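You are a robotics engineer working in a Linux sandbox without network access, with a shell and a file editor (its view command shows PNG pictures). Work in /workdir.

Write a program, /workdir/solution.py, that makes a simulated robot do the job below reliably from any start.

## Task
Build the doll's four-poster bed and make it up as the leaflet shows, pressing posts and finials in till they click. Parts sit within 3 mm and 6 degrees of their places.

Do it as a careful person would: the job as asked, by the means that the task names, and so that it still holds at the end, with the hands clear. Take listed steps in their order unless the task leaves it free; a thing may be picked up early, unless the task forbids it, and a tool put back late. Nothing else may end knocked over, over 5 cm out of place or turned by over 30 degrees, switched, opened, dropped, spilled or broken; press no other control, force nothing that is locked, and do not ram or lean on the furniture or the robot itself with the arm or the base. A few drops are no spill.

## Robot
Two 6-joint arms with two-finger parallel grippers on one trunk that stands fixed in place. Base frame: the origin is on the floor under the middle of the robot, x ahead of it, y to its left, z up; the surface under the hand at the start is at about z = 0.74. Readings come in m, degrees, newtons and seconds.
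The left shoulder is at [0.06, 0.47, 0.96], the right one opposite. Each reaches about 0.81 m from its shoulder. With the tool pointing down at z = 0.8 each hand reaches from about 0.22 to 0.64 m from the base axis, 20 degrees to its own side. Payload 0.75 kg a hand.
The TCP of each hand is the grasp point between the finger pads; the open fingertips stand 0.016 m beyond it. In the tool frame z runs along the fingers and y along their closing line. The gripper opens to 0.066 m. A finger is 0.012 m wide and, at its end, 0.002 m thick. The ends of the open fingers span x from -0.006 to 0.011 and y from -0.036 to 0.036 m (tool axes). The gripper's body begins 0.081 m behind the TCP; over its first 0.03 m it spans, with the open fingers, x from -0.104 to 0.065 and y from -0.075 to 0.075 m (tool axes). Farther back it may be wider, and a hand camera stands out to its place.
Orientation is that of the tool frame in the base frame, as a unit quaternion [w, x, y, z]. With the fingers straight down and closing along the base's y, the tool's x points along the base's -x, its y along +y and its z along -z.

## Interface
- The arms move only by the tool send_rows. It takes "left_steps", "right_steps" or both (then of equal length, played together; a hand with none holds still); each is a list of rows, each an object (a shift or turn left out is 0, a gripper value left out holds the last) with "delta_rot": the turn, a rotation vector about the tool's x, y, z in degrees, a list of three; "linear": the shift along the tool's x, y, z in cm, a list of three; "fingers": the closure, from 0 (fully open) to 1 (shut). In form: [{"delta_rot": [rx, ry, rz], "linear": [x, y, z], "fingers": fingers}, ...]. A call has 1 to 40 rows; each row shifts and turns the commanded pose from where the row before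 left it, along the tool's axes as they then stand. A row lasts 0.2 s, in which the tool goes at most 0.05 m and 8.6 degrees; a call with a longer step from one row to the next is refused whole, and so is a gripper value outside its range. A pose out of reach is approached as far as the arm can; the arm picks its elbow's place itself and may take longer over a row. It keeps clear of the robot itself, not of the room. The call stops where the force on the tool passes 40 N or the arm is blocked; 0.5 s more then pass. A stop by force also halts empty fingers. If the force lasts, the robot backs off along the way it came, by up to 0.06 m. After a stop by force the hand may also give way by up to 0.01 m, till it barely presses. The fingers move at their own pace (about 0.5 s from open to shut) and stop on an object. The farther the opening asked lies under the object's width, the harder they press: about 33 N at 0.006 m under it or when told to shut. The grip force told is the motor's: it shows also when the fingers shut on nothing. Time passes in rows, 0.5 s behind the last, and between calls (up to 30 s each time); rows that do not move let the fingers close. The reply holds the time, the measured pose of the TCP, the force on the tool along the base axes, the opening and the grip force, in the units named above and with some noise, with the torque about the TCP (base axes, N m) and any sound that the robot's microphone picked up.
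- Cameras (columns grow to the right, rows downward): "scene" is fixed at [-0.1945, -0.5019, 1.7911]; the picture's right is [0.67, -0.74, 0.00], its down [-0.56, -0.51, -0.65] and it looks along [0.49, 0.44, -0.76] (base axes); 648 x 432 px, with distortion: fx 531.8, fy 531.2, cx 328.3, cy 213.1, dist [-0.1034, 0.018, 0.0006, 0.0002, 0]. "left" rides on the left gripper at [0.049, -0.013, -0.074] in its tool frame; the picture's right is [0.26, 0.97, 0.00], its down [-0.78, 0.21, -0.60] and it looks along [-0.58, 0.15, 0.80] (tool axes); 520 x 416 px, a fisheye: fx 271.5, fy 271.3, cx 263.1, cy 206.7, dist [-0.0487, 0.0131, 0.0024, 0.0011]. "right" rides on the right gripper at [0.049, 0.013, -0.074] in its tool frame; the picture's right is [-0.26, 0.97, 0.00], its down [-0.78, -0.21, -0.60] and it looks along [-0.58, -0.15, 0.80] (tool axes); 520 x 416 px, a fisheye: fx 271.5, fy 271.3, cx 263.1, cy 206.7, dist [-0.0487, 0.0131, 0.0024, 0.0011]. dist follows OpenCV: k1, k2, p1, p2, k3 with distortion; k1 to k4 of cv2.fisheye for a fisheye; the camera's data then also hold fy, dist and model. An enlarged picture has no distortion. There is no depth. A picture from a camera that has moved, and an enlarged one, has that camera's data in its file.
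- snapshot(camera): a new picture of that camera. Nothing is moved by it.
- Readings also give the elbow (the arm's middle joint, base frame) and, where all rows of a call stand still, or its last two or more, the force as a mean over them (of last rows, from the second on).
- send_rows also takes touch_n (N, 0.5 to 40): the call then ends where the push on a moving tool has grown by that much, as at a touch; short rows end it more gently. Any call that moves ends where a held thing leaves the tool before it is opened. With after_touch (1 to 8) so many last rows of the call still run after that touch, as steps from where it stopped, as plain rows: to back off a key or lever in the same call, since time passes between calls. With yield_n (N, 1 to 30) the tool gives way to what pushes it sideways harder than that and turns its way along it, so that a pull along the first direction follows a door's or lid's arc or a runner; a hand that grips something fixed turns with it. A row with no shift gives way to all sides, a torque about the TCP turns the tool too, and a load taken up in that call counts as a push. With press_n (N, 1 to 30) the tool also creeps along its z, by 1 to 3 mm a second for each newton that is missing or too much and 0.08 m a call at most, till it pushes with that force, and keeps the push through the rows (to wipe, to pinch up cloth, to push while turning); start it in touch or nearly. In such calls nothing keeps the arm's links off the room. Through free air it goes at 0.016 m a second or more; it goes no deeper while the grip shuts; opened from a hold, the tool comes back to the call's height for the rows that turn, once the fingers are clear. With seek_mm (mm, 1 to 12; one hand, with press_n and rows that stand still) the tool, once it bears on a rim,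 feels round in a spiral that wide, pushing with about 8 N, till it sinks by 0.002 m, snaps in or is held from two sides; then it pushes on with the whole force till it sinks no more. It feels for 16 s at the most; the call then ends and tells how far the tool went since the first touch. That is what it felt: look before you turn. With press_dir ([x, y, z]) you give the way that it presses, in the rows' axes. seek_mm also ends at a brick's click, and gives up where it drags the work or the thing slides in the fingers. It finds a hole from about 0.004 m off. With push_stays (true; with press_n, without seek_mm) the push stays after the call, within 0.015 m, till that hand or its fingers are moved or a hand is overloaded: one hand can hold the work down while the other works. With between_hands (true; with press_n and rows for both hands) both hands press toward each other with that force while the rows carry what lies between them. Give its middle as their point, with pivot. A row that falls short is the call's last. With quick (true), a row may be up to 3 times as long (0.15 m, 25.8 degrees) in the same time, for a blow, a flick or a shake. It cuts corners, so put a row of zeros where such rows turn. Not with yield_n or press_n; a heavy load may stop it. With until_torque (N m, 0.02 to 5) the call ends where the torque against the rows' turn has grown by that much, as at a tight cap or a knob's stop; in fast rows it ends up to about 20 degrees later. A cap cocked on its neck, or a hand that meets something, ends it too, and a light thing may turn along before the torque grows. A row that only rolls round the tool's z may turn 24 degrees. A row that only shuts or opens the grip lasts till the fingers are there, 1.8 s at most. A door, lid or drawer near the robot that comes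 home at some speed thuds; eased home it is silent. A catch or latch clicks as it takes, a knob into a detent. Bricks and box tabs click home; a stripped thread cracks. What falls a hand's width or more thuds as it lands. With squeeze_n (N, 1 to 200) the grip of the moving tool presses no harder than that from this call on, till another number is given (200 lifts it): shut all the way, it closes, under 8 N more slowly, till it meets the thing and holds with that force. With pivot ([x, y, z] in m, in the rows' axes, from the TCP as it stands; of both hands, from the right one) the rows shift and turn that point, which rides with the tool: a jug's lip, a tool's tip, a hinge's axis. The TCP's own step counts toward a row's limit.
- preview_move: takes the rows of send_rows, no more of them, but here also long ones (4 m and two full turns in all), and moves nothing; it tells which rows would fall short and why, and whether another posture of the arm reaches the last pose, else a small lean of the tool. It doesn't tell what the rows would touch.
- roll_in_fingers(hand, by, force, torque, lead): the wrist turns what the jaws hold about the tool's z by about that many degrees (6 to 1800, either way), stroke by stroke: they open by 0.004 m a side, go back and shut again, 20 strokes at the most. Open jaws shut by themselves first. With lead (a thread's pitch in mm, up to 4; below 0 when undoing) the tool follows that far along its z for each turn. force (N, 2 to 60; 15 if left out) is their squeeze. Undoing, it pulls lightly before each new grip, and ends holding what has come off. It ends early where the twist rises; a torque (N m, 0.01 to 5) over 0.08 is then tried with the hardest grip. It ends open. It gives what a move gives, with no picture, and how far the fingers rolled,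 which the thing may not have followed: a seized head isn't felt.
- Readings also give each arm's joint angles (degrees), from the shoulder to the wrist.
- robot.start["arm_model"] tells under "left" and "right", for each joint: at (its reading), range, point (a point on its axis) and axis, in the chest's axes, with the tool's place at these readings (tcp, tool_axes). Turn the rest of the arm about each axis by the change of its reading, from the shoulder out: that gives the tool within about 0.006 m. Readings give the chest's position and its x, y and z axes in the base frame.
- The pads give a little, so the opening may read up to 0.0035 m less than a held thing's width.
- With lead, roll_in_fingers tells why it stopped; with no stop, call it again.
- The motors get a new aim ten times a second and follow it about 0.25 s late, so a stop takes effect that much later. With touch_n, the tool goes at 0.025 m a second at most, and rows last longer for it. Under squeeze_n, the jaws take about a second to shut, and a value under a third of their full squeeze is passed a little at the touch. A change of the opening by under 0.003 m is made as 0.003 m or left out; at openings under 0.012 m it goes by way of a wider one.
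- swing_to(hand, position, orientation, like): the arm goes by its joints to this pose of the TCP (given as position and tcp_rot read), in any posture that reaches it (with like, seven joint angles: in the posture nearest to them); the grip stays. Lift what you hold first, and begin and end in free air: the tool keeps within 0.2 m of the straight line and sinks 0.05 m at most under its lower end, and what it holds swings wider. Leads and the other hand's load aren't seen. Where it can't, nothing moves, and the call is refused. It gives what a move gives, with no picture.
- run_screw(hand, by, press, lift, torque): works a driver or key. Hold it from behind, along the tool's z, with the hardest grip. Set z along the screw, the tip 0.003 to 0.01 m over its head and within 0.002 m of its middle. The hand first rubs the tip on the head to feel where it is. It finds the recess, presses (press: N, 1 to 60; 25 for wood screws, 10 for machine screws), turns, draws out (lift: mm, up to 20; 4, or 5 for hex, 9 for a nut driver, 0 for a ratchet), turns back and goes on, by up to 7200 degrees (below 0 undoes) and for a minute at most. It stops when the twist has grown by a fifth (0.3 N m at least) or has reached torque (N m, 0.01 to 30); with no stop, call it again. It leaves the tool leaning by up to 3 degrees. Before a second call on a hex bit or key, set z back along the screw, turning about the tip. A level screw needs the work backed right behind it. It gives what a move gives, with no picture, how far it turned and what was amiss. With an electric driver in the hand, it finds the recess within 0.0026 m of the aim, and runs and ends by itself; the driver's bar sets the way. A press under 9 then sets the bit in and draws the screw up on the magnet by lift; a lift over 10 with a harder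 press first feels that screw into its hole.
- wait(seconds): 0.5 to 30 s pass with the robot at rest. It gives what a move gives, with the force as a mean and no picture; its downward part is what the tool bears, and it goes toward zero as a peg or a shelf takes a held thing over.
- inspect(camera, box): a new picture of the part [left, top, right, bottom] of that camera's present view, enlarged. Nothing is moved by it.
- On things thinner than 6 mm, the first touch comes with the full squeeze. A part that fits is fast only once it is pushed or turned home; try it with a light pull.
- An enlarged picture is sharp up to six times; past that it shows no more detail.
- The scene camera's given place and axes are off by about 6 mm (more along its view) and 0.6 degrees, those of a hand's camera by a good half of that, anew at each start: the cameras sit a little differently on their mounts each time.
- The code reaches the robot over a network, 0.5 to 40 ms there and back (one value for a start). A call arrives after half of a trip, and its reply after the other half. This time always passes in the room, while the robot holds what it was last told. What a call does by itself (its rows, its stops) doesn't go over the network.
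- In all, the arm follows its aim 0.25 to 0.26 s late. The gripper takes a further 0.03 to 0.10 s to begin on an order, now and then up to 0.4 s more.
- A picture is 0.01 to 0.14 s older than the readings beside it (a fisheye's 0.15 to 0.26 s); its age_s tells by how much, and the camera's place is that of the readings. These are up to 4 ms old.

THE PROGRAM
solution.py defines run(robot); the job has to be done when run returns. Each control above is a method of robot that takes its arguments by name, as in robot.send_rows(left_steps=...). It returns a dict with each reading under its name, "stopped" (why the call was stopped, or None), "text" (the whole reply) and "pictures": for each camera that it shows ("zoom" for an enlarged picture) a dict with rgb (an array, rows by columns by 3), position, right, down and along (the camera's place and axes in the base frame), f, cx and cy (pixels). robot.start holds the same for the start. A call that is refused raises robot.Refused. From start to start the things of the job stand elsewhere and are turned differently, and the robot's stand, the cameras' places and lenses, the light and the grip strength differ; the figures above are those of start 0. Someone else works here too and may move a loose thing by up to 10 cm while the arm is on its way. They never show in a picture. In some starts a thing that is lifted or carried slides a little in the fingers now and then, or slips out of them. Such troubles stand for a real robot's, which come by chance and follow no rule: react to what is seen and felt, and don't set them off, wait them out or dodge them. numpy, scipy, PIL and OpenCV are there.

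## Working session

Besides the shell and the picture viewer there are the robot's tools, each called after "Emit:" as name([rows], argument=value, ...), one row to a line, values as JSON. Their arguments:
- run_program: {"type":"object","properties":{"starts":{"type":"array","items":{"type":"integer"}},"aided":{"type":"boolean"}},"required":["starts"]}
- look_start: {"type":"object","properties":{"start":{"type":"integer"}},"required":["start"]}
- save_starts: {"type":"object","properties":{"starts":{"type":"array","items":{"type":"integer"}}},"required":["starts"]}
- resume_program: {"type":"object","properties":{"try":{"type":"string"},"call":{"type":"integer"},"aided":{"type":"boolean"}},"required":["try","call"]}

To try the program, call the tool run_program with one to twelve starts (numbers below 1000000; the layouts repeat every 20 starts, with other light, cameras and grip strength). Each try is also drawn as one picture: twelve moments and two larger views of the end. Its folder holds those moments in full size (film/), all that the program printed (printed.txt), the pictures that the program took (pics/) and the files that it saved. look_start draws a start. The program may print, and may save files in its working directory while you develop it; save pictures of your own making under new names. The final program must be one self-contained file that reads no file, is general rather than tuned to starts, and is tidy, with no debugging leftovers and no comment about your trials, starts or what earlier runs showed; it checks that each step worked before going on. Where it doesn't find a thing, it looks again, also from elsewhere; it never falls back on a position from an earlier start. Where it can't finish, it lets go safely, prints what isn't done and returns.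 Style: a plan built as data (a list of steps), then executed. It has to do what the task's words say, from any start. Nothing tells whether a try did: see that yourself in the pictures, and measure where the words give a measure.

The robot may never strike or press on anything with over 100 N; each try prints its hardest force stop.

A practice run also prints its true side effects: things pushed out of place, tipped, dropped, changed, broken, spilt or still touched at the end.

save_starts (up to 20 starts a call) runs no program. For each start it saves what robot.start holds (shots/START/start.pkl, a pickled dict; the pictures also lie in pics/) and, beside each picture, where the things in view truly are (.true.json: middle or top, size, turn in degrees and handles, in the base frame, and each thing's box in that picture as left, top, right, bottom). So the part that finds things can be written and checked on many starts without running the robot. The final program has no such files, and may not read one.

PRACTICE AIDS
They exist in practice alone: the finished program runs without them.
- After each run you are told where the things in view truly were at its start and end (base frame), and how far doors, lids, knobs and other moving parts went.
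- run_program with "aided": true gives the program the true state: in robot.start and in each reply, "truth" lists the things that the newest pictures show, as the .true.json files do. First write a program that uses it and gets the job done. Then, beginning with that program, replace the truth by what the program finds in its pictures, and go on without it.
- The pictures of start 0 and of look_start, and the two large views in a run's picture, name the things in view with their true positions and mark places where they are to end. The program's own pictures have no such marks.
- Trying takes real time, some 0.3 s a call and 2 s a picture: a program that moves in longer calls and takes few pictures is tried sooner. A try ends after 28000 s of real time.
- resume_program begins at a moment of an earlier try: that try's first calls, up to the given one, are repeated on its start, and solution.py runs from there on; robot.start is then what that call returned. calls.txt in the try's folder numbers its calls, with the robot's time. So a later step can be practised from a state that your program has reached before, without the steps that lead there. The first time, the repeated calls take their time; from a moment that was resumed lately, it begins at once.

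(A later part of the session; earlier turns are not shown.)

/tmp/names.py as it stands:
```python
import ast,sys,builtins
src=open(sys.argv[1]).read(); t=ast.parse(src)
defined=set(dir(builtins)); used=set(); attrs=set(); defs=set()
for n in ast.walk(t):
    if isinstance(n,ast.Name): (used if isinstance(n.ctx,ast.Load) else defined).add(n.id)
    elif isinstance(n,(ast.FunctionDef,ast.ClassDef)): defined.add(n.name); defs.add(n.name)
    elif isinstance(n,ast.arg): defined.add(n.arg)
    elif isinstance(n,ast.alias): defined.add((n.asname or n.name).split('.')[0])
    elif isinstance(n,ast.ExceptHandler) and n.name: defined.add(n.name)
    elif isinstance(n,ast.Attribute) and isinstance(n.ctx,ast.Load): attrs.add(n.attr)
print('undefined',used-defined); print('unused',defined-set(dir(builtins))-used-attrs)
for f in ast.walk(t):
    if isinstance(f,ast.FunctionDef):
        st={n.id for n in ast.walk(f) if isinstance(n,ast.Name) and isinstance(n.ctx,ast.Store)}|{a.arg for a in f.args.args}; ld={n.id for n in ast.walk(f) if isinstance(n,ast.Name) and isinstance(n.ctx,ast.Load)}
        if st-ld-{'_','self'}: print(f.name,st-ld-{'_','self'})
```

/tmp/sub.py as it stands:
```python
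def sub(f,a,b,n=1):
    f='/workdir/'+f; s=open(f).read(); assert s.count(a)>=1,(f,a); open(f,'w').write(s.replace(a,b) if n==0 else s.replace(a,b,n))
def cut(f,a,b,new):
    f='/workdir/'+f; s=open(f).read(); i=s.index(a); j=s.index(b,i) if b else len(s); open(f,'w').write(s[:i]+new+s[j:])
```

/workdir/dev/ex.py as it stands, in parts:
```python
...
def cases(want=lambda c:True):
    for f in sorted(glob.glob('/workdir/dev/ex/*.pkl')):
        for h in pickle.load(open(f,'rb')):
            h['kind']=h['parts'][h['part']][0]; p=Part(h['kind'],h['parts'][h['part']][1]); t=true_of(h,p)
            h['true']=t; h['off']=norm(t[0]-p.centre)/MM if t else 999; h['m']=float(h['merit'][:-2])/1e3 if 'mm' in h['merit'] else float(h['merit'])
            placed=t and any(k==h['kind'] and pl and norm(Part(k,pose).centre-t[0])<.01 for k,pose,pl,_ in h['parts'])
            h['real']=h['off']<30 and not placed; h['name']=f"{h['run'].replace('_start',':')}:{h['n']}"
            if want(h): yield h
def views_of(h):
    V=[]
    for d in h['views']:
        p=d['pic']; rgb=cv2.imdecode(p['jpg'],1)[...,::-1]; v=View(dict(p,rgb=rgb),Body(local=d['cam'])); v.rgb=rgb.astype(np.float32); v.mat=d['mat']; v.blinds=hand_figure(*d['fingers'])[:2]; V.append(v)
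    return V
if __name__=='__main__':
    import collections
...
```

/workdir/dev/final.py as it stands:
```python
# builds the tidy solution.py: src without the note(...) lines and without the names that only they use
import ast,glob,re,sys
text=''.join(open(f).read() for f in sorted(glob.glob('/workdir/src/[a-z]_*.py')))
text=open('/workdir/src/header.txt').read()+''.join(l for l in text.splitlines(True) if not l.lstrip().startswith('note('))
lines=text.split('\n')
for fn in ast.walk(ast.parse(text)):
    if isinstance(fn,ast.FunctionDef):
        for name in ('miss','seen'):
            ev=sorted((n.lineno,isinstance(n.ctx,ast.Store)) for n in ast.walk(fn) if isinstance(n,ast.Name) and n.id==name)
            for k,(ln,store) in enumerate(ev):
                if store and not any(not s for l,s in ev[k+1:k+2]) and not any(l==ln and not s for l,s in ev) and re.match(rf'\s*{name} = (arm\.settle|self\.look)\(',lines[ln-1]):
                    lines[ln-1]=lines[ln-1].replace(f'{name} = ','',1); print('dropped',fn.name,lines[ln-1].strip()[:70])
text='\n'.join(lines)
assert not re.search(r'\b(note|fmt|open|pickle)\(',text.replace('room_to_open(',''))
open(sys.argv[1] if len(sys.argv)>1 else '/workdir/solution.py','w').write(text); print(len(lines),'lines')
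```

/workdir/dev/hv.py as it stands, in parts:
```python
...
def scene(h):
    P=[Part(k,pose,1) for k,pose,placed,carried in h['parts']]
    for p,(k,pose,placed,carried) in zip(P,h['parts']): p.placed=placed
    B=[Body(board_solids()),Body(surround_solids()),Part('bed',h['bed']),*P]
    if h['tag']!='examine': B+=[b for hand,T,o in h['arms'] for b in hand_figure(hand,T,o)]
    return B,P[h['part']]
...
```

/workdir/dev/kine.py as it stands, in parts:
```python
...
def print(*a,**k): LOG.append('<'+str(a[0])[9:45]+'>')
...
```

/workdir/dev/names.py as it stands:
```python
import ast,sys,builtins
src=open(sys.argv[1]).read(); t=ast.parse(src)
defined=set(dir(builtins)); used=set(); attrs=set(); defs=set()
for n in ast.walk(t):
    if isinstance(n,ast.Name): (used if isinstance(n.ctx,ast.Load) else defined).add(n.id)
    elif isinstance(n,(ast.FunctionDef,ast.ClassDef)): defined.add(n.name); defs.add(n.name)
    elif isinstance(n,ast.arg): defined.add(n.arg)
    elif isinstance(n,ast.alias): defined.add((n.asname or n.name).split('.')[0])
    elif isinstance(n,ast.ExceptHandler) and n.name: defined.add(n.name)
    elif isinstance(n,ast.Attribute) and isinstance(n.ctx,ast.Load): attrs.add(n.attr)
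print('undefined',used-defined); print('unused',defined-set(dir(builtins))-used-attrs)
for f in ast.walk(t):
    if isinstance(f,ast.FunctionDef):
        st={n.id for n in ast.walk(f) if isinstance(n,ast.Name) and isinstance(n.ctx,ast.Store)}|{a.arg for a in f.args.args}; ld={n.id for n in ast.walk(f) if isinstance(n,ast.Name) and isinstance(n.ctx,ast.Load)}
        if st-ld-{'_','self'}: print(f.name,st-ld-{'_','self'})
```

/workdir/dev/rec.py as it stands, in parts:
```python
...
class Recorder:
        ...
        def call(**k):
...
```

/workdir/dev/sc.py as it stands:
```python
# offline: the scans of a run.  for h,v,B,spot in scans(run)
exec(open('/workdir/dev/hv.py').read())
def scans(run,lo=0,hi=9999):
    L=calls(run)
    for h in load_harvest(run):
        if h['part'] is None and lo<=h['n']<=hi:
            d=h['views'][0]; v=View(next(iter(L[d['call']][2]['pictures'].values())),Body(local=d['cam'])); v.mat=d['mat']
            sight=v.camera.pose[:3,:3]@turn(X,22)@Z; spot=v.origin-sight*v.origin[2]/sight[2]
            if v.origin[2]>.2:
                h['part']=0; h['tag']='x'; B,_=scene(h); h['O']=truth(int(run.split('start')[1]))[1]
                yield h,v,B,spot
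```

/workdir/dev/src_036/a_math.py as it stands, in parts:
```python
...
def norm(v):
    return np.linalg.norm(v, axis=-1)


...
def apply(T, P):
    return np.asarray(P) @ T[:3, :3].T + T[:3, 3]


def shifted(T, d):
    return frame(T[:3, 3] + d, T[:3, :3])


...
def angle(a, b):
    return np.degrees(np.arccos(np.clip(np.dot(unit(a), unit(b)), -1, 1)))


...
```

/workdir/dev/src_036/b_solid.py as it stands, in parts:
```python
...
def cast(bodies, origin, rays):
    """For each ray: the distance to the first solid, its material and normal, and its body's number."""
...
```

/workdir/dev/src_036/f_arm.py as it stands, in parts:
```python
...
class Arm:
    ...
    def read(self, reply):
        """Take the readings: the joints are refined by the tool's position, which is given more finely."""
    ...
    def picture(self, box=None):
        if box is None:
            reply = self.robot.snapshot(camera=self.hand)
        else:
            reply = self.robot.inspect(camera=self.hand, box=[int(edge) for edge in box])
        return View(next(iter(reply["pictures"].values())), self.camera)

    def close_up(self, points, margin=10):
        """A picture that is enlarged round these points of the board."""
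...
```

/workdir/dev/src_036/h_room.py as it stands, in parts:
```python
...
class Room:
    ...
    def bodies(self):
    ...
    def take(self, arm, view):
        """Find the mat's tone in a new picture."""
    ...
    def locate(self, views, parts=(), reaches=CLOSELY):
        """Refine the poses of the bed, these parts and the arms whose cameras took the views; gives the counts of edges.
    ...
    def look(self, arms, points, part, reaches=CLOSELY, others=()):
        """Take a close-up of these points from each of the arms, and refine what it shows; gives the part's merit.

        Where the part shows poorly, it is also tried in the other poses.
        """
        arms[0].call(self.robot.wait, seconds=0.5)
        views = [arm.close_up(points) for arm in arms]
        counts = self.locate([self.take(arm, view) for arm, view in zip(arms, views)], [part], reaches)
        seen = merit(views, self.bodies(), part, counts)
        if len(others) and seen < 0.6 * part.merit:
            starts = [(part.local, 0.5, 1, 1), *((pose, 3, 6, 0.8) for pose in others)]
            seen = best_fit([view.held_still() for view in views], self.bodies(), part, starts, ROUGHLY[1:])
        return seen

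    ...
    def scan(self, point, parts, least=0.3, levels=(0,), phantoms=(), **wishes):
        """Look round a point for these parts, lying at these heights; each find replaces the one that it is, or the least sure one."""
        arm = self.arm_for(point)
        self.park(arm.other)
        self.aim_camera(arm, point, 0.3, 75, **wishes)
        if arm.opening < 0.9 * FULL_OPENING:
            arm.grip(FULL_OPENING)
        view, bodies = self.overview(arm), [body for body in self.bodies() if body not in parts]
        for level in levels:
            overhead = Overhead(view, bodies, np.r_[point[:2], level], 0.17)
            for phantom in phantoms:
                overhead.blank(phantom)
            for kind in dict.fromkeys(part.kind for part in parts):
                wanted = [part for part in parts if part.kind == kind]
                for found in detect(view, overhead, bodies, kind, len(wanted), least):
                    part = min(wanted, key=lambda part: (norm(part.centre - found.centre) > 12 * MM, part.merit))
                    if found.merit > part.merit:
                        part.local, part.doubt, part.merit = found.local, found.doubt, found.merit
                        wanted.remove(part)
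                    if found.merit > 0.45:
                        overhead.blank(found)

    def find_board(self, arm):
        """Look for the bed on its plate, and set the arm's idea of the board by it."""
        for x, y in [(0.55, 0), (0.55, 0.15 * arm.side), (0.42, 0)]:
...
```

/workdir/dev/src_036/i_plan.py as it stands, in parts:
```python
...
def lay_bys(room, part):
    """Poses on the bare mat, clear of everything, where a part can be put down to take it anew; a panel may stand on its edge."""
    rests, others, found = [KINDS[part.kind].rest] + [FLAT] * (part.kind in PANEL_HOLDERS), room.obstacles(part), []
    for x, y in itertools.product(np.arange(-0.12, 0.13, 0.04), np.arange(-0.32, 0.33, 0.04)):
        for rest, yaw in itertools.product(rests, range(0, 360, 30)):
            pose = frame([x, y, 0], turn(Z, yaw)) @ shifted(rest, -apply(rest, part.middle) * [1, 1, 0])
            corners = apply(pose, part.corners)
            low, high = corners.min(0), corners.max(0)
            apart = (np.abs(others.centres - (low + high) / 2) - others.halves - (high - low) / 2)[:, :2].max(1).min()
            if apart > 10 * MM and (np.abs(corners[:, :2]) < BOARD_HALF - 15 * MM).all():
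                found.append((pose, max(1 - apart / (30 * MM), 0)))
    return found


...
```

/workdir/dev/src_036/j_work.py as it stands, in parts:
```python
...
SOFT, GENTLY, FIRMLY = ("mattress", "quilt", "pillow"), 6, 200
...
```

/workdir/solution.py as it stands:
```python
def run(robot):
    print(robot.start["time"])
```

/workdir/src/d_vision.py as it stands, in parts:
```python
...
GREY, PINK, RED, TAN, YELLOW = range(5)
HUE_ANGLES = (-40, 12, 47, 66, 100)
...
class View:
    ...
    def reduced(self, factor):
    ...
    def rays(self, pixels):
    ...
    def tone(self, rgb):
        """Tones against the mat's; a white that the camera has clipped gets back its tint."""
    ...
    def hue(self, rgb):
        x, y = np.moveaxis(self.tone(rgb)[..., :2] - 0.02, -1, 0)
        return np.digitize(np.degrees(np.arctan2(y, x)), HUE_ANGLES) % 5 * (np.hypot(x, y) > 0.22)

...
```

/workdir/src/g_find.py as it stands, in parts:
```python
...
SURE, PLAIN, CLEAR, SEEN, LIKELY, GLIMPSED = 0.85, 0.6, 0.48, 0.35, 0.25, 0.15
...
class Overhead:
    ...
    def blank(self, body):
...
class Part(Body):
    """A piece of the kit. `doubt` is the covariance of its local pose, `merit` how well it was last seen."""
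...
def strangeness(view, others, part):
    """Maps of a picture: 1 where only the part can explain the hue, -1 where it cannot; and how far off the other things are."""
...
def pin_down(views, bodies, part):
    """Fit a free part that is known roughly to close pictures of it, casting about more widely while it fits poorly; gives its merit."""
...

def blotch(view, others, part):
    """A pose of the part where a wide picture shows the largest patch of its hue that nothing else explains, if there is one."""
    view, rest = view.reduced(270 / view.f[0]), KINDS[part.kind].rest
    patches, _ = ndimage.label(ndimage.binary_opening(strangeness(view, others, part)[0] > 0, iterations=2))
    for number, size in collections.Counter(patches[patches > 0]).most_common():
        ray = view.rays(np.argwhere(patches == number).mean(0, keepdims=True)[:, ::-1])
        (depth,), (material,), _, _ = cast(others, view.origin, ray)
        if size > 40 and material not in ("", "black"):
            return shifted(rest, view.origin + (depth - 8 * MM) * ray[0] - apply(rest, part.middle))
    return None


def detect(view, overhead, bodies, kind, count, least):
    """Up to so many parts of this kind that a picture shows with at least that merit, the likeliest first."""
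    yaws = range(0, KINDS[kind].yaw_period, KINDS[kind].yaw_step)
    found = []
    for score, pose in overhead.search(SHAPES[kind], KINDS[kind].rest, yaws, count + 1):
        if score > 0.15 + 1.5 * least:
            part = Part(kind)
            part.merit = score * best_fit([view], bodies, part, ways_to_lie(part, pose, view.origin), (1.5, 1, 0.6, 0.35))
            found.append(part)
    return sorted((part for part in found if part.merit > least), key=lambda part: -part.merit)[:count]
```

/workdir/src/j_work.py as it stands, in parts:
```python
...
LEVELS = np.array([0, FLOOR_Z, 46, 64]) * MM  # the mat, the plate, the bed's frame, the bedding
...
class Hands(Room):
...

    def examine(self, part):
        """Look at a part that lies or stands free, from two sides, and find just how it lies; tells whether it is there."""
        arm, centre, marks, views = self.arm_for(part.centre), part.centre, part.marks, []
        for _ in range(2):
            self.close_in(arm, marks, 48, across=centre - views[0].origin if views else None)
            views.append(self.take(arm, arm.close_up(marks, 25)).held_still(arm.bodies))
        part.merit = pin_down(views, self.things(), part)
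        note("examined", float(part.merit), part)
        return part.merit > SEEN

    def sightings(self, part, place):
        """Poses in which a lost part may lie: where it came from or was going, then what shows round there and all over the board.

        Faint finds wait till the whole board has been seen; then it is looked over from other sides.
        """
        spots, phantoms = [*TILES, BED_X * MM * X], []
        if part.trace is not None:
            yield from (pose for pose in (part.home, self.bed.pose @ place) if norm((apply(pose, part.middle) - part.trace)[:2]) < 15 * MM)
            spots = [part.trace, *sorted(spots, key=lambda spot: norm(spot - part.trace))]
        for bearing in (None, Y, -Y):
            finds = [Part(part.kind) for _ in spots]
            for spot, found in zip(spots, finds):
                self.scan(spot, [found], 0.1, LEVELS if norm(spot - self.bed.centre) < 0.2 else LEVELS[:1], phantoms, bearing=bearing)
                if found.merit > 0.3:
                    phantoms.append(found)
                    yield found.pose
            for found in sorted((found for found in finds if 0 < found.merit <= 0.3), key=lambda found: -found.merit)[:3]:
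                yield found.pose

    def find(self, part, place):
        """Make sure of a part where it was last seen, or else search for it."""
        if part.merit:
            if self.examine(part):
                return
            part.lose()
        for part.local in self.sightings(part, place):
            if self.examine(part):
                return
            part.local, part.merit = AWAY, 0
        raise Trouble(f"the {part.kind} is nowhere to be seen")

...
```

View /tmp/a.png

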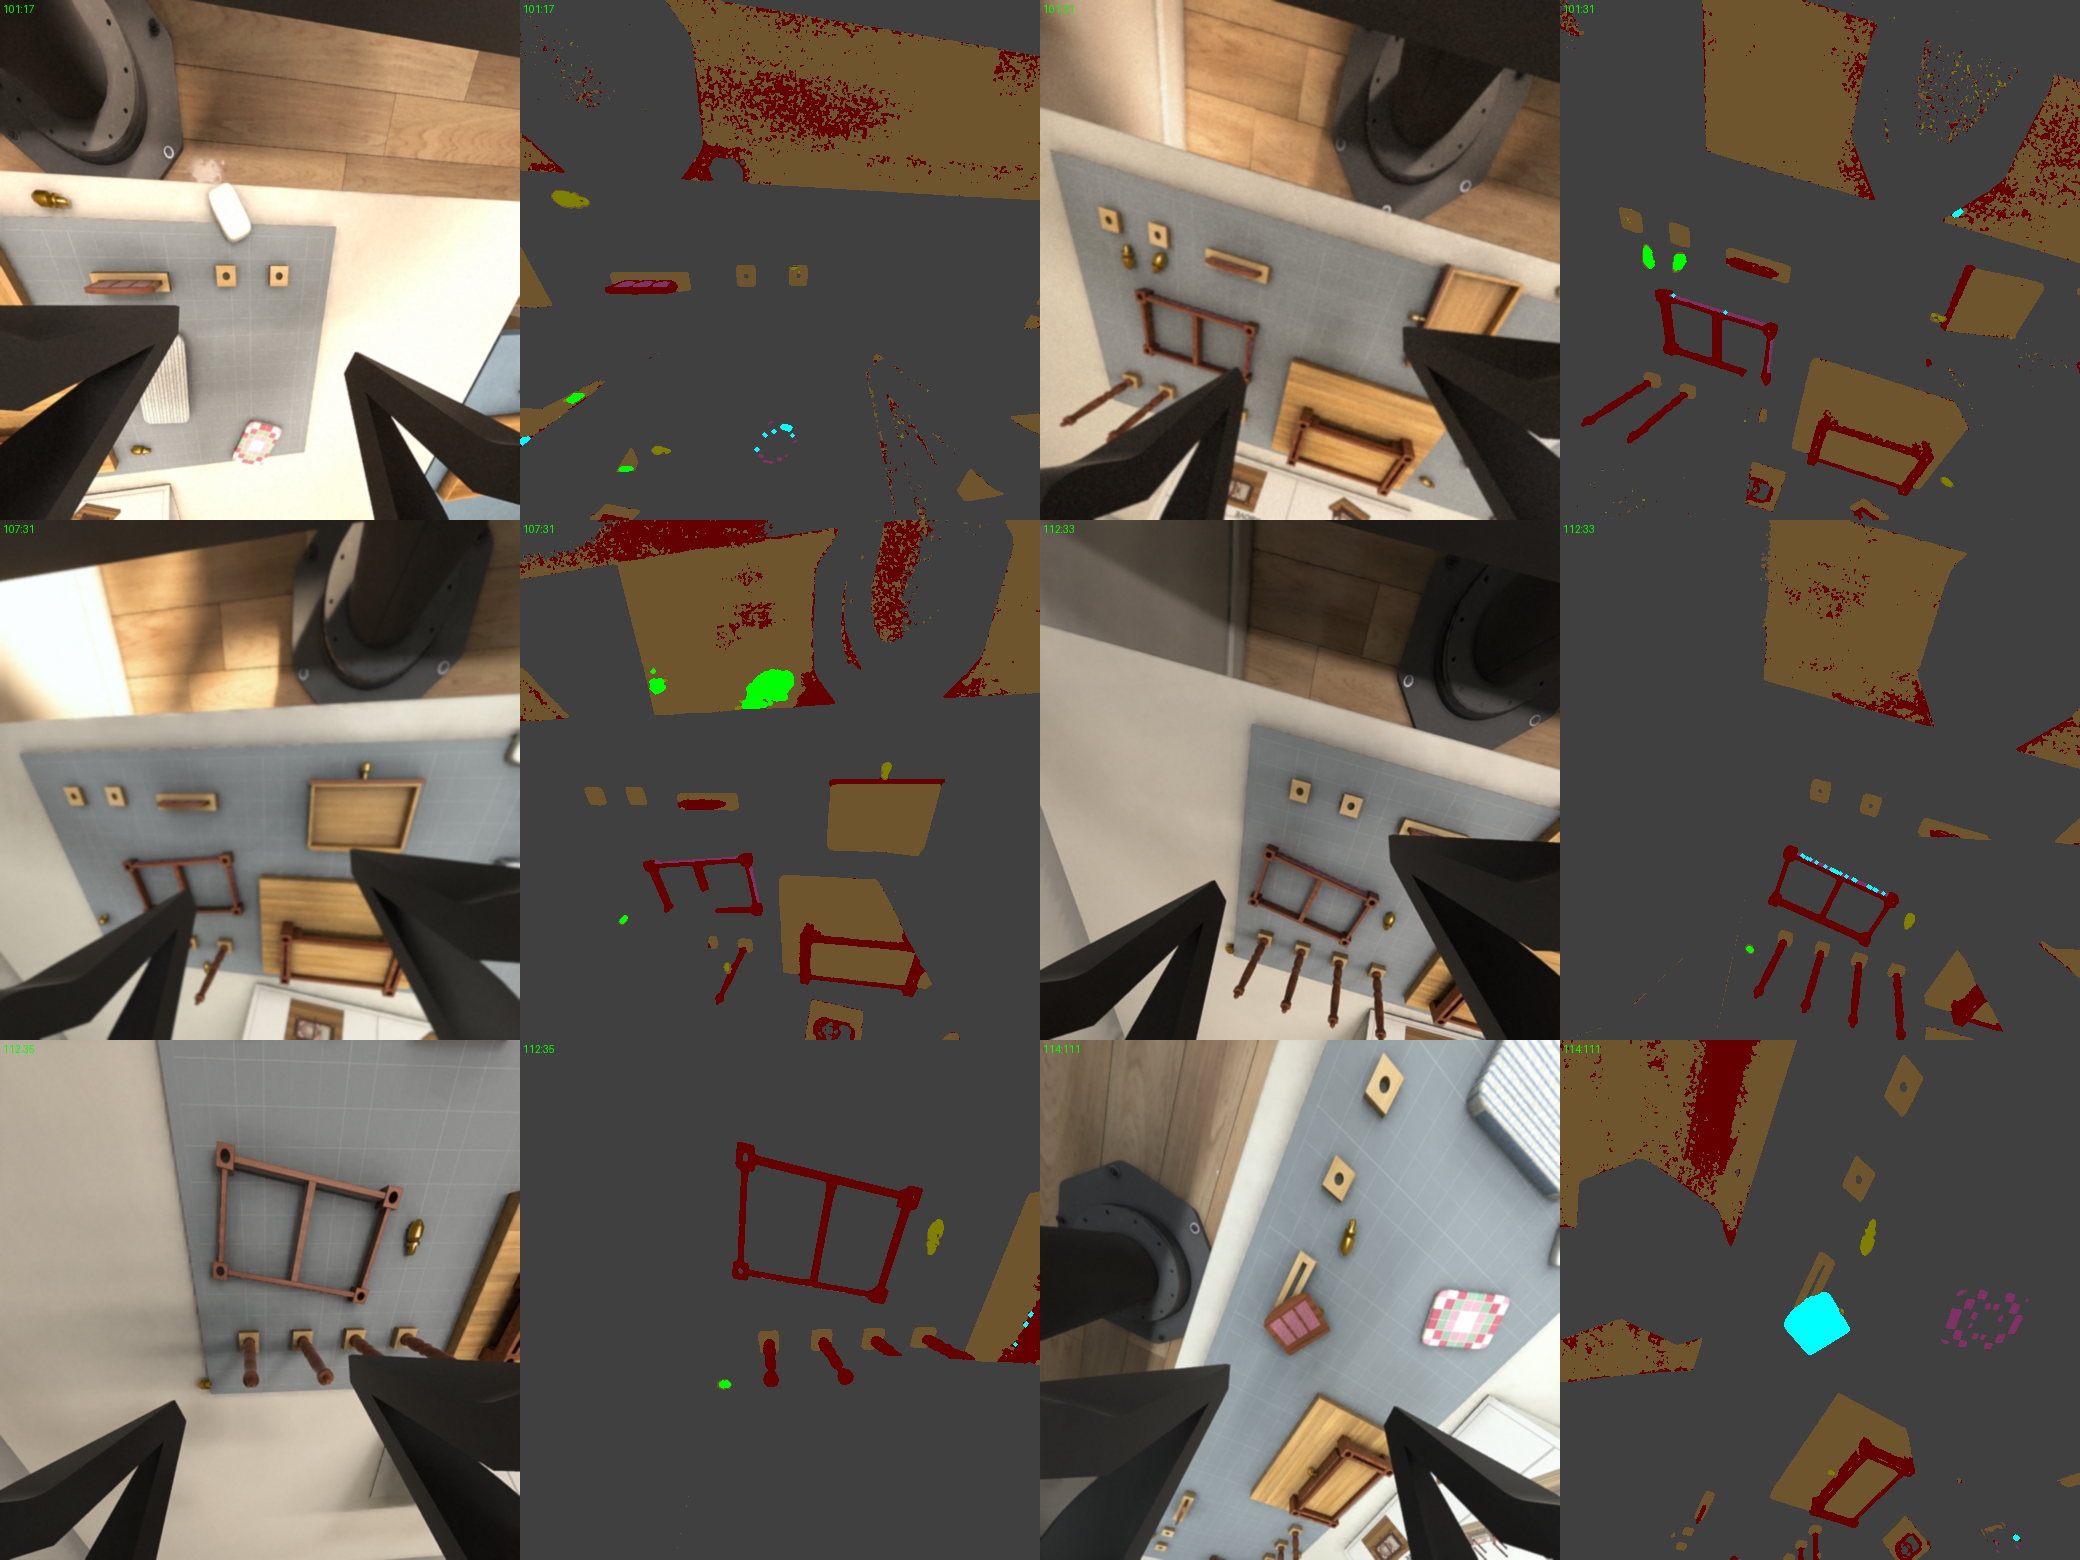

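```bash
cd /workdir && export OMP_NUM_THREADS=1 OPENBLAS_NUM_THREADS=1 && python3 - <<'E'
exec(open('/tmp/sub.py').read())
sub('src/d_vision.py','''        x, y = np.moveaxis(self.tone(rgb)[..., :2] - 0.02, -1, 0)
        return np.digitize(np.degrees(np.arctan2(y, x)), HUE_ANGLES) % 5 * (np.hypot(x, y) > 0.22)''',
'''        """The hues of these colours; pine that the camera has clipped only seems yellow."""
        x, y = np.moveaxis(self.tone(rgb)[..., :2] - 0.02, -1, 0)
        hue = np.digitize(np.degrees(np.arctan2(y, x)), HUE_ANGLES) % 5 * (np.hypot(x, y) > 0.22)
        return np.where(rgb[..., 0] > 245, np.minimum(hue, TAN), hue)''')
sub('src/g_find.py','''        if size > 40 and material not in ("", "black"):''','''        if size * MM ** 2 > 0.12 * np.sort(np.ptp(part.corners, axis=0))[1:].prod() and material not in ("", "black", "brink"):''')
sub('src/h_room.py','''        """Look round a point for these parts, lying at these heights; each find replaces the one that it is, or the least sure one."""''',
'''        """Look round a point for these parts, lying at these heights, and give the picture.

        Each find replaces the part that it is, or else the least sure one.
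        """''')
sub('src/h_room.py','''                        overhead.blank(found)

''','''                        overhead.blank(found)
        return view

''')
cut('src/j_work.py','''                self.scan(spot, [found], 0.1''','''    def find(''','''                levels = LEVELS if norm(spot - self.bed.centre) < 0.2 else LEVELS[:1]
                view = self.scan(spot, [found], 0.1, levels, phantoms, bearing=bearing)
                if found.merit > 0.3:
                    phantoms.append(found)
                    yield found.pose
                pose = None if part.kind in SOFT else blotch(view, self.bodies() + phantoms, part)
                if pose is not None:
                    phantoms.append(Part(part.kind, pose))
                    yield pose
            for found in sorted((found for found in finds if 0 < found.merit <= 0.3), key=lambda found: -found.merit)[:3]:
                yield found.pose

''')
sub('src/j_work.py','''    def examine(self, part):''','''    def examine(self, part, first=True):''')
sub('src/j_work.py','''        return part.merit > SEEN
''','''        if first and GLIMPSED < part.merit < PLAIN and norm(part.centre - centre) > 8 * MM:
            return self.examine(part, False)
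        return part.merit > SEEN
''')
E
grep -n "def scan" -A26 src/h_room.py | tail -8; grep -n "def sightings" -A28 src/j_work.py
```

```text
252-                    if found.merit > part.merit:
253-                        part.local, part.doubt, part.merit = found.local, found.doubt, found.merit
254-                        wanted.remove(part)
255-                    if found.merit > 0.45:
256-                        overhead.blank(found)
257-        return view
258-
259-    def find_board(self, arm):
90:    def sightings(self, part, place):
91-        """Poses in which a lost part may lie: where it came from or was going, then what shows round there and all over the board.
92-
93-        Faint finds wait till the whole board has been seen; then it is looked over from other sides.
94-        """
95-        spots, phantoms = [*TILES, BED_X * MM * X], []
96-        if part.trace is not None:
97-            yield from (pose for pose in (part.home, self.bed.pose @ place) if norm((apply(pose, part.middle) - part.trace)[:2]) < 15 * MM)
98-            spots = [part.trace, *sorted(spots, key=lambda spot: norm(spot - part.trace))]
99-        for bearing in (None, Y, -Y):
100-            finds = [Part(part.kind) for _ in spots]
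101-            for spot, found in zip(spots, finds):
102-                levels = LEVELS if norm(spot - self.bed.centre) < 0.2 else LEVELS[:1]
103-                view = self.scan(spot, [found], 0.1, levels, phantoms, bearing=bearing)
104-                if found.merit > 0.3:
105-                    phantoms.append(found)
106-                    yield found.pose
107-                pose = None if part.kind in SOFT else blotch(view, self.bodies() + phantoms, part)
108-                if pose is not None:
109-                    phantoms.append(Part(part.kind, pose))
110-                    yield pose
111-            for found in sorted((found for found in finds if 0 < found.merit <= 0.3), key=lambda found: -found.merit)[:3]:
112-                yield found.pose
113-
114-    def find(self, part, place):
115-        """Make sure of a part where it was last seen, or else search for it."""
116-        if part.merit:
117-            if self.examine(part):
118-                return
```

```bash
cd /workdir && export OMP_NUM_THREADS=1 OPENBLAS_NUM_THREADS=1 && python3 - <<'E'
exec(open('/tmp/sub.py').read())
cut('src/j_work.py','''                if found.merit > 0.3:
                    phantoms''','''            for found in sorted(''','''                strange = [] if part.kind in SOFT else blotches(view, self.bodies() + phantoms, part)[:1]
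                for pose in [found.pose, *strange] if found.merit > 0.3 else strange:
                    phantoms.append(Part(part.kind, pose))
                    yield pose
''')
cut('src/g_find.py','def blotch(','def detect(','''def blotches(view, others, part):
    """Poses of the part where a wide picture shows patches of its hue that nothing else explains, the largest first."""
    view, rest, poses = view.reduced(270 / view.f[0]), KINDS[part.kind].rest, []
    patches, _ = ndimage.label(ndimage.binary_opening(strangeness(view, others, part)[0] > 0, iterations=2))
    for number, size in collections.Counter(patches[patches > 0]).most_common():
        ray = view.rays(np.argwhere(patches == number).mean(0, keepdims=True)[:, ::-1])
        (depth,), (material,), _, _ = cast(others, view.origin, ray)
        if size * MM ** 2 > 0.12 * np.sort(np.ptp(part.corners, axis=0))[1:].prod() and material not in ("", "black", "brink"):
            poses.append(shifted(rest, view.origin + (depth - 8 * MM) * ray[0] - apply(rest, part.middle)))
    return poses


''')
# third picture
sub('src/h_room.py','''        Where the part shows poorly, it is also tried in the other poses.
        """
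        arms[0].call(self.robot.wait, seconds=0.5)
        views = [arm.close_up(points) for arm in arms]
        counts = self.locate([self.take(arm, view) for arm, view in zip(arms, views)], [part], reaches)
''','''        Where the part shows poorly, it is also tried in the other poses. The fingers hide much round a small part that
        they hold over the bed, so their camera takes in the whole bed too.
        """
        arms[0].call(self.robot.wait, seconds=0.5)
        shots = [(arm, arm.close_up(points)) for arm in arms]
        if len(arms) > 1 and part.carried and part.kind in ROUND:
            shots.append((arms[0], arms[0].close_up(np.r_[self.bed.marks, part.marks])))
        views = [self.take(*shot) for shot in shots]
        counts = self.locate(views, [part], reaches)
''')
sub('src/i_plan.py','''    """Poses on the bare mat, clear of everything, where a part can be put down to take it anew; a panel may stand on its edge."""''',
'''    """Poses on the bare mat, clear of everything, where a part can be put down to take it anew, with their costs.

    A panel may stand on its edge; a round part is best kept where it cannot roll to the table's brink.
    """''')
sub('src/i_plan.py','''                found.append((pose, max(1 - apart / (30 * MM), 0)))''','''                rolling = (part.kind in ROUND) * max(-low[0] / 0.08 - 0.5, 0) * (1 + abs(pose[1, 2]))
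                found.append((pose, max(1 - apart / (30 * MM), 0) + rolling))''')
E
cat > /tmp/t10.py <<'E'
exec(open('/workdir/dev/ex.py').read().replace("__name__=='__main__'","0"))
k=int(sys.argv[1])
for i,h in enumerate(cases(lambda h:h['kind'] not in SOFT and ((h['real'] and (h['off']>2.5 or h['m']<.6)) or (not h['real'] and h['m']>.2)))):
    if i%2!=k: continue
    B,p=scene(h); V=views_of(h); t=time.time()
    m=pin_down(V,B,p)
    print(h['name'],h['kind'][:5],'REAL' if h['real'] else 'phan','was',round(h['m'],2),round(h['off'],1),'now',round(m,2),round(norm(p.centre-h['true'][0])/MM,1) if h['true'] else '',round(angle(p.pose[:3,2],Z)),h['true'][2] if h['true'] else '','t',round(time.time()-t),flush=True)
E
(timeout 570 python3 /tmp/t10.py 0 > /tmp/o1.txt 2>&1 & timeout 570 python3 /tmp/t10.py 1 > /tmp/o2.txt 2>&1; wait); cat /tmp/o1.txt /tmp/o2.txt | sort | cut -c5- | paste - - | cut -c1-200
```

```text
100:408 post REAL was 0.58 2.2 now 0.59 2.2 90 90 t 13	100:698 finia REAL was 0.45 3.7 now 0.46 3.7 91 90 t 12
100:708 finia REAL was 0.5 3.4 now 0.48 3.4 91 90 t 9	100:922 finia REAL was 0.56 0.3 now 0.62 0.3 90 88 t 0
101:164 footb REAL was 0.51 10.3 now 0.55 10.8 90 46 t 12	101:230 footb REAL was 0.59 0.6 now 0.73 0.7 90 90 t 1
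101:297 footb REAL was 0.56 1.0 now 0.69 0.6 90 90 t 0	101:314 footb REAL was 0.59 1.1 now 0.72 0.8 90 90 t 1
102:227 footb phan was 0.25 126.7 now 0.23 128.0 25 90 t 23	102:236 footb REAL was 0.58 1.2 now 0.53 1.5 90 90 t 13
102:253 footb REAL was 0.54 1.1 now 0.61 0.8 90 90 t 1	102:575 footb REAL was 0.56 1.1 now 0.59 0.9 90 90 t 12
102:67 trund REAL was 0.49 0.6 now 0.75 0.8 19 18 t 0	103:269 footb REAL was 0.54 1.6 now 0.63 0.5 90 90 t 1
103:285 footb REAL was 0.56 1.0 now 0.71 0.3 90 90 t 1	103:336 footb REAL was 0.58 0.8 now 0.61 0.2 90 90 t 1
103:386 footb REAL was 0.58 0.5 now 0.8 0.5 90 90 t 1	103:42 trund REAL was 0.53 1.2 now 0.61 1.2 0 0 t 1
103:469 footb REAL was 0.59 1.0 now 0.51 0.6 90 90 t 11	103:519 footb REAL was 0.55 1.5 now 0.74 1.2 90 90 t 0
103:67 trund REAL was 0.52 1.0 now 0.68 1.0 18 18 t 0	104:42 trund REAL was 0.53 0.9 now 0.64 0.7 0 0 t 1
104:813 finia REAL was 0.53 0.3 now 0.51 0.3 90 90 t 12	104:839 finia REAL was 0.52 0.5 now 0.58 0.4 90 90 t 13
104:940 finia REAL was 0.55 0.7 now 0.61 0.7 90 90 t 14	107:795 finia REAL was 0.53 1.6 now 0.6 1.6 90 90 t 1
107:910 finia REAL was 0.49 1.1 now 0.56 1.1 90 90 t 12	108:42 trund REAL was 0.34 0.9 now 0.41 0.8 0 0 t 19
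108:50 trund REAL was 0.44 0.8 now 0.52 0.7 0 0 t 15	108:76 trund REAL was 0.57 0.9 now 0.58 0.9 0 0 t 20
109:139 headb REAL was 0.59 1.3 now 0.59 1.3 80 81 t 9	109:220 footb REAL was 0.47 1.0 now 0.59 0.8 112 113 t 11
109:226 footb REAL was 0.43 2.2 now 0.5 2.3 113 113 t 11	109:238 footb REAL was 0.59 1.1 now 0.61 1.2 113 113 t 0
109:250 footb REAL was 0.46 2.7 now 0.59 2.8 111 113 t 13	109:256 footb REAL was 0.44 1.8 now 0.47 1.8 113 113 t 11
109:262 footb REAL was 0.59 0.6 now 0.66 0.6 112 113 t 1	109:268 footb REAL was 0.53 0.5 now 0.65 0.5 111 113 t 1
109:67 trund REAL was 0.57 1.4 now 0.51 1.5 0 0 t 15	111:383 post REAL was 0.57 3.4 now 0.65 3.4 99 99 t 1
112:868 finia REAL was 0.59 0.8 now 0.66 0.8 90 90 t 1	112:929 finia REAL was 0.23 1.8 now 0.55 1.0 134 134 t 16
114:911 post REAL was 0.78 3.0 now 0.81 3.2 90 90 t 2	114:929 post REAL was 0.57 1.5 now 0.76 1.9 90 90 t 2
117:198 footb REAL was 0.59 0.8 now 0.56 0.1 90 90 t 10	117:234 footb REAL was 0.5 1.4 now 0.5 0.7 90 90 t 11
117:300 footb REAL was 0.57 1.0 now 0.73 1.1 90 90 t 0	117:537 footb REAL was 0.53 1.3 now 0.63 1.0 90 90 t 12
120:668 canop REAL was 0.59 0.5 now 0.55 0.5 0 0 t 17	120:879 finia REAL was 0.3 1.3 now 0.59 0.9 109 110 t 19
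120:889 finia REAL was 0.34 3.2 now 0.62 1.1 110 110 t 1	120:909 finia phan was 0.31 152.8 now 0.01 149.7 86 0 t 20
120:927 finia phan was 0.29 131.1 now 0.0 130.2 78 0 t 26	124:1006 finia REAL was 0.53 1.1 now 0.51 1.1 89 90 t 10
124:113 headb phan was 0.25 91.1 now 0.01 91.2 111 90 t 22	124:138 headb phan was 0.21 199.1 now 0.06 198.8 90 90 t 26
124:150 headb phan was 0.29 130.8 now 0.03 130.8 117 90 t 31	124:163 headb phan was 0.32 167.8 now 0.03 166.3 97 90 t 21
124:184 headb phan was 0.21 204.1 now 0.15 178.2 87 90 t 24	124:218 headb phan was 0.28 199.2 now 0.01 203.6 89 90 t 22
124:236 headb phan was 0.37 258.4 now 0.04 236.9 88 90 t 21	124:242 headb phan was 0.39 253.2 now 0.03 230.9 49 90 t 21
124:248 headb phan was 0.48 252.7 now 0.07 238.7 91 90 t 22	124:254 headb phan was 0.41 253.2 now 0.04 253.1 95 90 t 22
124:260 headb phan was 0.48 253.2 now 0.05 253.9 95 90 t 24	124:266 headb phan was 0.37 252.9 now 0.12 241.2 88 90 t 24
124:272 headb phan was 0.48 252.4 now 0.07 251.9 94 90 t 21	124:278 headb phan was 0.48 251.9 now 0.04 233.0 102 90 t 21
124:284 headb phan was 0.4 250.2 now 0.06 215.6 109 90 t 21	124:42 trund REAL was 0.56 1.4 now 0.6 1.2 0 0 t 1
124:550 post REAL was 0.56 0.9 now 0.61 0.9 90 90 t 15	124:917 finia REAL was 0.56 0.7 now 0.57 0.6 90 90 t 12
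126:658 finia REAL was 0.47 1.3 now 0.53 1.3 88 90 t 11	126:836 finia REAL was 0.07 22.1 now 0.47 0.5 90 90 t 16
126:864 finia phan was 0.23 130.0 now 0.0 129.5 95 0 t 21	126:876 finia phan was 0.23 155.1 now 0.01 154.3 90 0 t 20
127:817 finia REAL was 0.52 0.8 now 0.61 0.8 90 90 t 12	128:160 footb REAL was 0.57 0.9 now 0.68 1.0 97 93 t 0
128:208 footb REAL was 0.6 2.8 now 0.74 2.9 88 90 t 0	128:226 footb REAL was 0.14 15.1 now 0.67 0.5 90 90 t 12
128:232 footb REAL was 0.22 8.0 now 0.65 0.5 90 90 t 0	128:845 finia REAL was 0.42 1.4 now 0.47 1.5 90 90 t 13
133:221 footb REAL was 0.29 8.5 now 0.47 0.6 88 90 t 11	133:231 footb REAL was 0.27 10.1 now 0.57 0.7 89 90 t 11
133:243 footb phan was 0.41 234.7 now 0.08 213.1 45 90 t 23	133:249 footb phan was 0.51 240.3 now 0.04 214.7 69 90 t 24
133:255 footb phan was 0.36 238.0 now 0.15 223.1 52 90 t 25	133:261 footb phan was 0.47 238.2 now 0.27 221.7 131 90 t 18
133:267 footb phan was 0.33 234.8 now 0.13 218.3 121 90 t 24	133:280 footb REAL was 0.19 5.0 now 0.49 0.4 89 90 t 15
133:298 footb phan was 0.29 154.9 now 0.03 155.0 97 90 t 22	133:318 footb phan was 0.36 123.6 now 0.08 123.5 89 90 t 28
```

```bash
cd /workdir && export OMP_NUM_THREADS=1 OPENBLAS_NUM_THREADS=1 && cat dev/dry.py | head -60; sed -n 1,200p dev/kine.py | head -70
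```

```text
# replays recorded replies through solution.py (arguments are ignored)
import sys,pickle,os,numpy as np
def calls(run):
    L=[]
    for p in sorted(__import__('glob').glob(f'/workdir/runs/{run}/calls*.pkl')):
        f=open(p,'rb')
        while True:
            try: L.append(pickle.load(f))
            except EOFError: break
    return L
class End(BaseException): pass
class Replay:
    class Refused(Exception): pass
    def __init__(s,run): s.L=calls(run); s.start=s.L[0][2]; s.i=0
    def __getattr__(s,name):
        def call(**k):
            s.i+=1
            if s.i>=len(s.L): raise End('end of record')
            n,a,r=s.L[s.i]
            if n!=name or a.get('camera')!=k.get('camera'): raise End(f'call {s.i}: {name} but recorded {n}')
            if isinstance(r,str): raise s.Refused(r)
            return r
        return call
if __name__=='__main__':
    os.makedirs('/tmp/dry',exist_ok=True); os.chdir('/tmp/dry'); G={'__name__':'sol'}; exec(compile(open('/workdir/solution.py').read(),'solution.py','exec'),G)
    try: G['run'](Replay(sys.argv[1]))
    except End as e: print(e)
# offline: the whole job without physics or vision, to test planning, routes and vantages on the true layouts
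exec(open('/workdir/dev/env.py').read())
class Fake:
    class Refused(Exception): pass
    def __init__(s,start): s.start=pickle.load(open(f'/workdir/shots/{start}/start.pkl','rb'))
LOG=[]; VERB=os.environ.get('V')
def note(*a):
    if a[0] in('plan','press plan'): LOG.append((a[1][0] if a[0]=='plan' else 'p'+a[1][0])+f'{a[2]:.1f}'+(f'({a[4]}>{a[5]})' if a[0]=='plan' else ''))
    if a[0]=='nudge': LOG.append(f'NUDGE{a[1][0]}{a[2]:.1f}')
def fmt(g): return ''
def force(a): return 0
G={}
def true_part(t,O):
    k=KIND[t['name']]; p=Part(k,merit=1); c=np.array(t['centre'])-O
    R=turn(Z,t['yaw']+90)
    if k=='finial': R=turn(Z,t['yaw'])@turn(Y,90)
    p.local=frame(c-R@p.middle,R)
    p.local[2,3]-=apply(p.local,p.corners)[:,2].min()+(.009 if c[2]<0.002 else 0)
    return p
def send(s,aims,rest=1):
    R=G['R']; G['calls']+=1
    for k,q in enumerate(aims):
        G['rows']+=1
        if slack(q)<-3: LOG.append('!limit')
        if k%2==0 and not G.get('press'):
            F=s.figure(q); c=Obstacles([b for b in R.things() if b is not G.get('part')]).clearance(F[:5],.002)
            if c<-.0005: LOG.append(f'!hit{c*1e3:.1f}'); break
    s.q=s.aim=np.array(aims[-1]); s.update()
Arm.send=send
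def grip(s,opening,squeeze=200):
    s.opening=G.pop('w',0) if opening==0 else opening; s.update(); G['calls']+=1
Arm.grip=grip
def press(s,T,point,force): s.clicked=True
Arm.press=press
Lead.at=lambda s,q,way: np.zeros(6)
Lead.learn=lambda *a: None
def settle(s,T,point,size,within,tries=6): s.move(T); return 0.
Arm.settle=settle
Room.look=lambda s,arms,points,part,*a: 1.
Room.overview=lambda s,arm: None
def examine(s,part):
    arm,centre,marks,o=s.arm_for(part.centre),part.centre,part.marks,None
    for _ in range(2):
        s.close_in(arm,marks,48,across=None if o is None else centre-o); o=arm.camera.pose[:3,3]
    G['part']=part; return True
Hands.examine=examine
_t=Hands.take_up
def take_up(s,part,way): G['w']=way.width; _t(s,part,way)
Hands.take_up=take_up
def lose(s): pass
Part.lose=lose
import builtins
def print(*a,**k): LOG.append('<'+str(a[0])[9:45]+'>')
def room_for(start):
    R=Job(Fake(start%20)); tr,O=truth(start); G.update(R=R,calls=0,rows=0)
    for a in R.arms: 
        if start>=20:
            r=np.random.default_rng(start*2+(a.hand=='left')); w=r.normal(size=3)*np.radians(2.3); a.offsets.state[39:42]=w; a.offsets.state[36:39]=r.normal(size=3)*.003
        a.offsets.base=frame(-O); a.q=a.aim=PARKED; a.update()
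    R.parts=[true_part(t,O) for t in tr if t['name'] in KIND]
    for k,(x,y) in PANEL_HOLDERS.items():
        if not any(p.kind==k for p in R.parts): R.parts.append(Part(k,at(x,y,0),1))
    for x,y in POST_HOLDERS:
        if not any(norm(p.centre[:2]-[x*MM,y*MM])<.01 for p in R.parts): R.parts.append(Part('post',at(x,y,0),1))
    return R
def test(start):
    global ATTEMPTS; ATTEMPTS=2
    R=room_for(start); LOG.clear(); T0=time.time()
    for step in PLAN:
        LOG.append('|'+step.kind[:3])
```

```bash
cd /workdir && export OMP_NUM_THREADS=1 OPENBLAS_NUM_THREADS=1 && python3 dev/final.py && python3 dev/names.py solution.py; (timeout 575 python3 dev/kine.py 33 38 > /tmp/o1.txt 2>&1 & (timeout 200 python3 dev/dry.py 034_start114; timeout 370 python3 dev/kine.py 25 ) > /tmp/o2.txt 2>&1; wait); cat /tmp/o1.txt /tmp/o2.txt | cut -c1-900
```

```text
dropped take_up arm.settle(part.pose @ grip, TIP, 0.02, 1.0 * MM, tries=3)
dropped insert arm.settle(self.on_bed(place, depth + 1.5 * MM) @ inv(part.local), par
dropped insert self.look([arm, arm.other], marks, part)
dropped lay_on arm.settle(self.on_bed(place, rails + 0.5 * MM) @ inv(part.local), par
dropped press_home arm.settle(shifted(stance, 2.5 * MM * Z), EDGE, 0.01, 1.3 * MM, 3)
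dropped press_home self.look([arm, arm.other], np.r_[part.marks, around], part, ROUGHLY[2
2442 lines
undefined set()
unused {'_', 'run'}
33 |tru r0.5(20>20) |hea l0.3(15>15) r6.9(65>65) |foo r0.6(30>30) |mat l1.3(30>30) r3.6(30>38) |pil l0.3(10>10) r4.0(40>44) |qui NUDGEl1.5 l1.0(30>30) r3.5(30>32) |pos r0.6(50>50) pr0.3 |pos r2.7(60>60) pr1.4 |pos r0.6(50>50) pr0.3 |pos r0.7(50>50) pr0.3 |can r1.9(40>40) |fin l1.5(30>30) r2.0(30>60) pr0.3 |fin l1.5(12>0) l2.4(20>70) pr1.3 |fin r1.4(0>90) pr0.3 |fin r1.8(30>60) pl0.3 434 2942 219
38 |tru r0.9(40>40) |hea l1.9(45>45) |foo r1.0(45>45) |mat l0.8(30>30) r4.7(40>47) |pil l0.3(10>10) r6.3(40>53) |qui l0.6(30>30) r4.6(30>38) |pos r0.6(50>50) pr0.3 |pos r3.4(80>16) l2.2(30>60) pl0.7 |pos r0.6(50>50) pr0.3 |pos r1.4(60>60) pl0.3 |can r2.7(40>40) |fin r2.3(30>30) r1.4(20>70) pr0.3 |fin l2.2(16>80) pl0.5 |fin r1.6(0>90) pr0.2 |fin r1.5(30>60) pl0.3 415 2891 242
call 107: inspect but recorded wait
25 |tru r0.7(30>30) |hea l1.0(45>45) |foo r0.5(30>30) |mat l0.4(20>20) r3.1(30>34) |pil l0.1(0>0) r2.5(40>40) |qui l0.2(0>0) r2.4(30>30) |pos r0.6(50>50) pr0.3 |pos r1.8(60>60) pl0.3 |pos r0.6(50>50) pr0.3 |pos r0.6(50>50) pl0.3 |can r1.2(30>30) |fin l0.6(0>0) r1.7(20>70) pr0.3 |fin l1.4(20>70) pl0.3 |fin r1.3(20>70) pr0.3 |fin r1.7(30>60) pl0.3 404 2807 185
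```

```bash
cd /workdir && export OMP_NUM_THREADS=1 OPENBLAS_NUM_THREADS=1 && cat > /tmp/t9.py <<'E'
exec(open('/workdir/dev/sc.py').read())
for run in sys.argv[1:]:
    for h,v,B,spot in scans(run,30,120):
        print(run[-3:],h['n'],[(kind[:4],[(apply(T,Part(kind).middle)*1e3).round().tolist() for T in blotches(v,B,Part(kind))]) for kind in ('finial','headboard','canopy','trundle')],flush=True)
E
python3 /tmp/t9.py 034_start107 034_start112 034_start114; awk 'length>135' solution.py | wc -l; sed -n '/def look(self/,/return seen/p' solution.py; cp -r src dev/src_038
```

```text
107 31 [('fini', [[68.0, -370.0, 5.0]]), ('head', []), ('cano', []), ('trun', [])]
107 33 [('fini', [[67.0, -368.0, 6.0]]), ('head', []), ('cano', []), ('trun', [])]
107 35 [('fini', [[67.0, -366.0, 8.0]]), ('head', []), ('cano', []), ('trun', [])]
112 31 [('fini', []), ('head', [[-36.0, -280.0, 13.0]]), ('cano', []), ('trun', [])]
112 33 [('fini', [[152.0, -397.0, -4.0]]), ('head', []), ('cano', []), ('trun', [])]
112 35 [('fini', [[147.0, -395.0, -2.0]]), ('head', []), ('cano', []), ('trun', [])]
114 31 [('fini', [[-145.0, -298.0, 6.0], [-98.0, -15.0, 7.0]]), ('head', [[20.0, -421.0, -4.0]]), ('cano', [[30.0, -446.0, -4.0]]), ('trun', [[30.0, -446.0, -4.0]])]
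114 33 [('fini', [[-145.0, -298.0, 8.0]]), ('head', [[18.0, -397.0, -3.0]]), ('cano', []), ('trun', [[42.0, -396.0, -3.0]])]
114 35 [('fini', []), ('head', []), ('cano', []), ('trun', [])]
114 111 [('fini', []), ('head', [[-91.0, 164.0, 8.0]]), ('cano', []), ('trun', [[-90.0, 164.0, 8.0]])]
4
    def look(self, arms, points, part, reaches=CLOSELY, others=()):
        """Take a close-up of these points from each of the arms, and refine what it shows; gives the part's merit.

        Where the part shows poorly, it is also tried in the other poses. The fingers hide much round a small part that
        they hold over the bed, so their camera takes in the whole bed too.
        """
        arms[0].call(self.robot.wait, seconds=0.5)
        shots = [(arm, arm.close_up(points)) for arm in arms]
        if len(arms) > 1 and part.carried and part.kind in ROUND:
            shots.append((arms[0], arms[0].close_up(np.r_[self.bed.marks, part.marks])))
        views = [self.take(*shot) for shot in shots]
        counts = self.locate(views, [part], reaches)
        seen = merit(views, self.bodies(), part, counts)
        if len(others) and seen < 0.6 * part.merit:
            starts = [(part.local, 0.5, 1, 1), *((pose, 3, 6, 0.8) for pose in others)]
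            seen = best_fit([view.held_still() for view in views], self.bodies(), part, starts, ROUGHLY[1:])
        return seen
```

```bash
cd /workdir && wc -l solution.py && head -3 solution.py && python3 dev/final.py /tmp/final_check.py >/dev/null && cmp solution.py /tmp/final_check.py && echo same; ls -d runs/* | tail -3; ls dev/src_038 | head -3
```

```text
2441 solution.py
"""Builds the doll's four-poster bed and makes it up, in the leaflet's order; see PLAN at the end.

The arms' readings are too rough for this work, so everything goes by the hand cameras: the kit is modelled
same
runs/036_start136
runs/036_start138
runs/037_start133
a_math.py
b_solid.py
c_model.py
```

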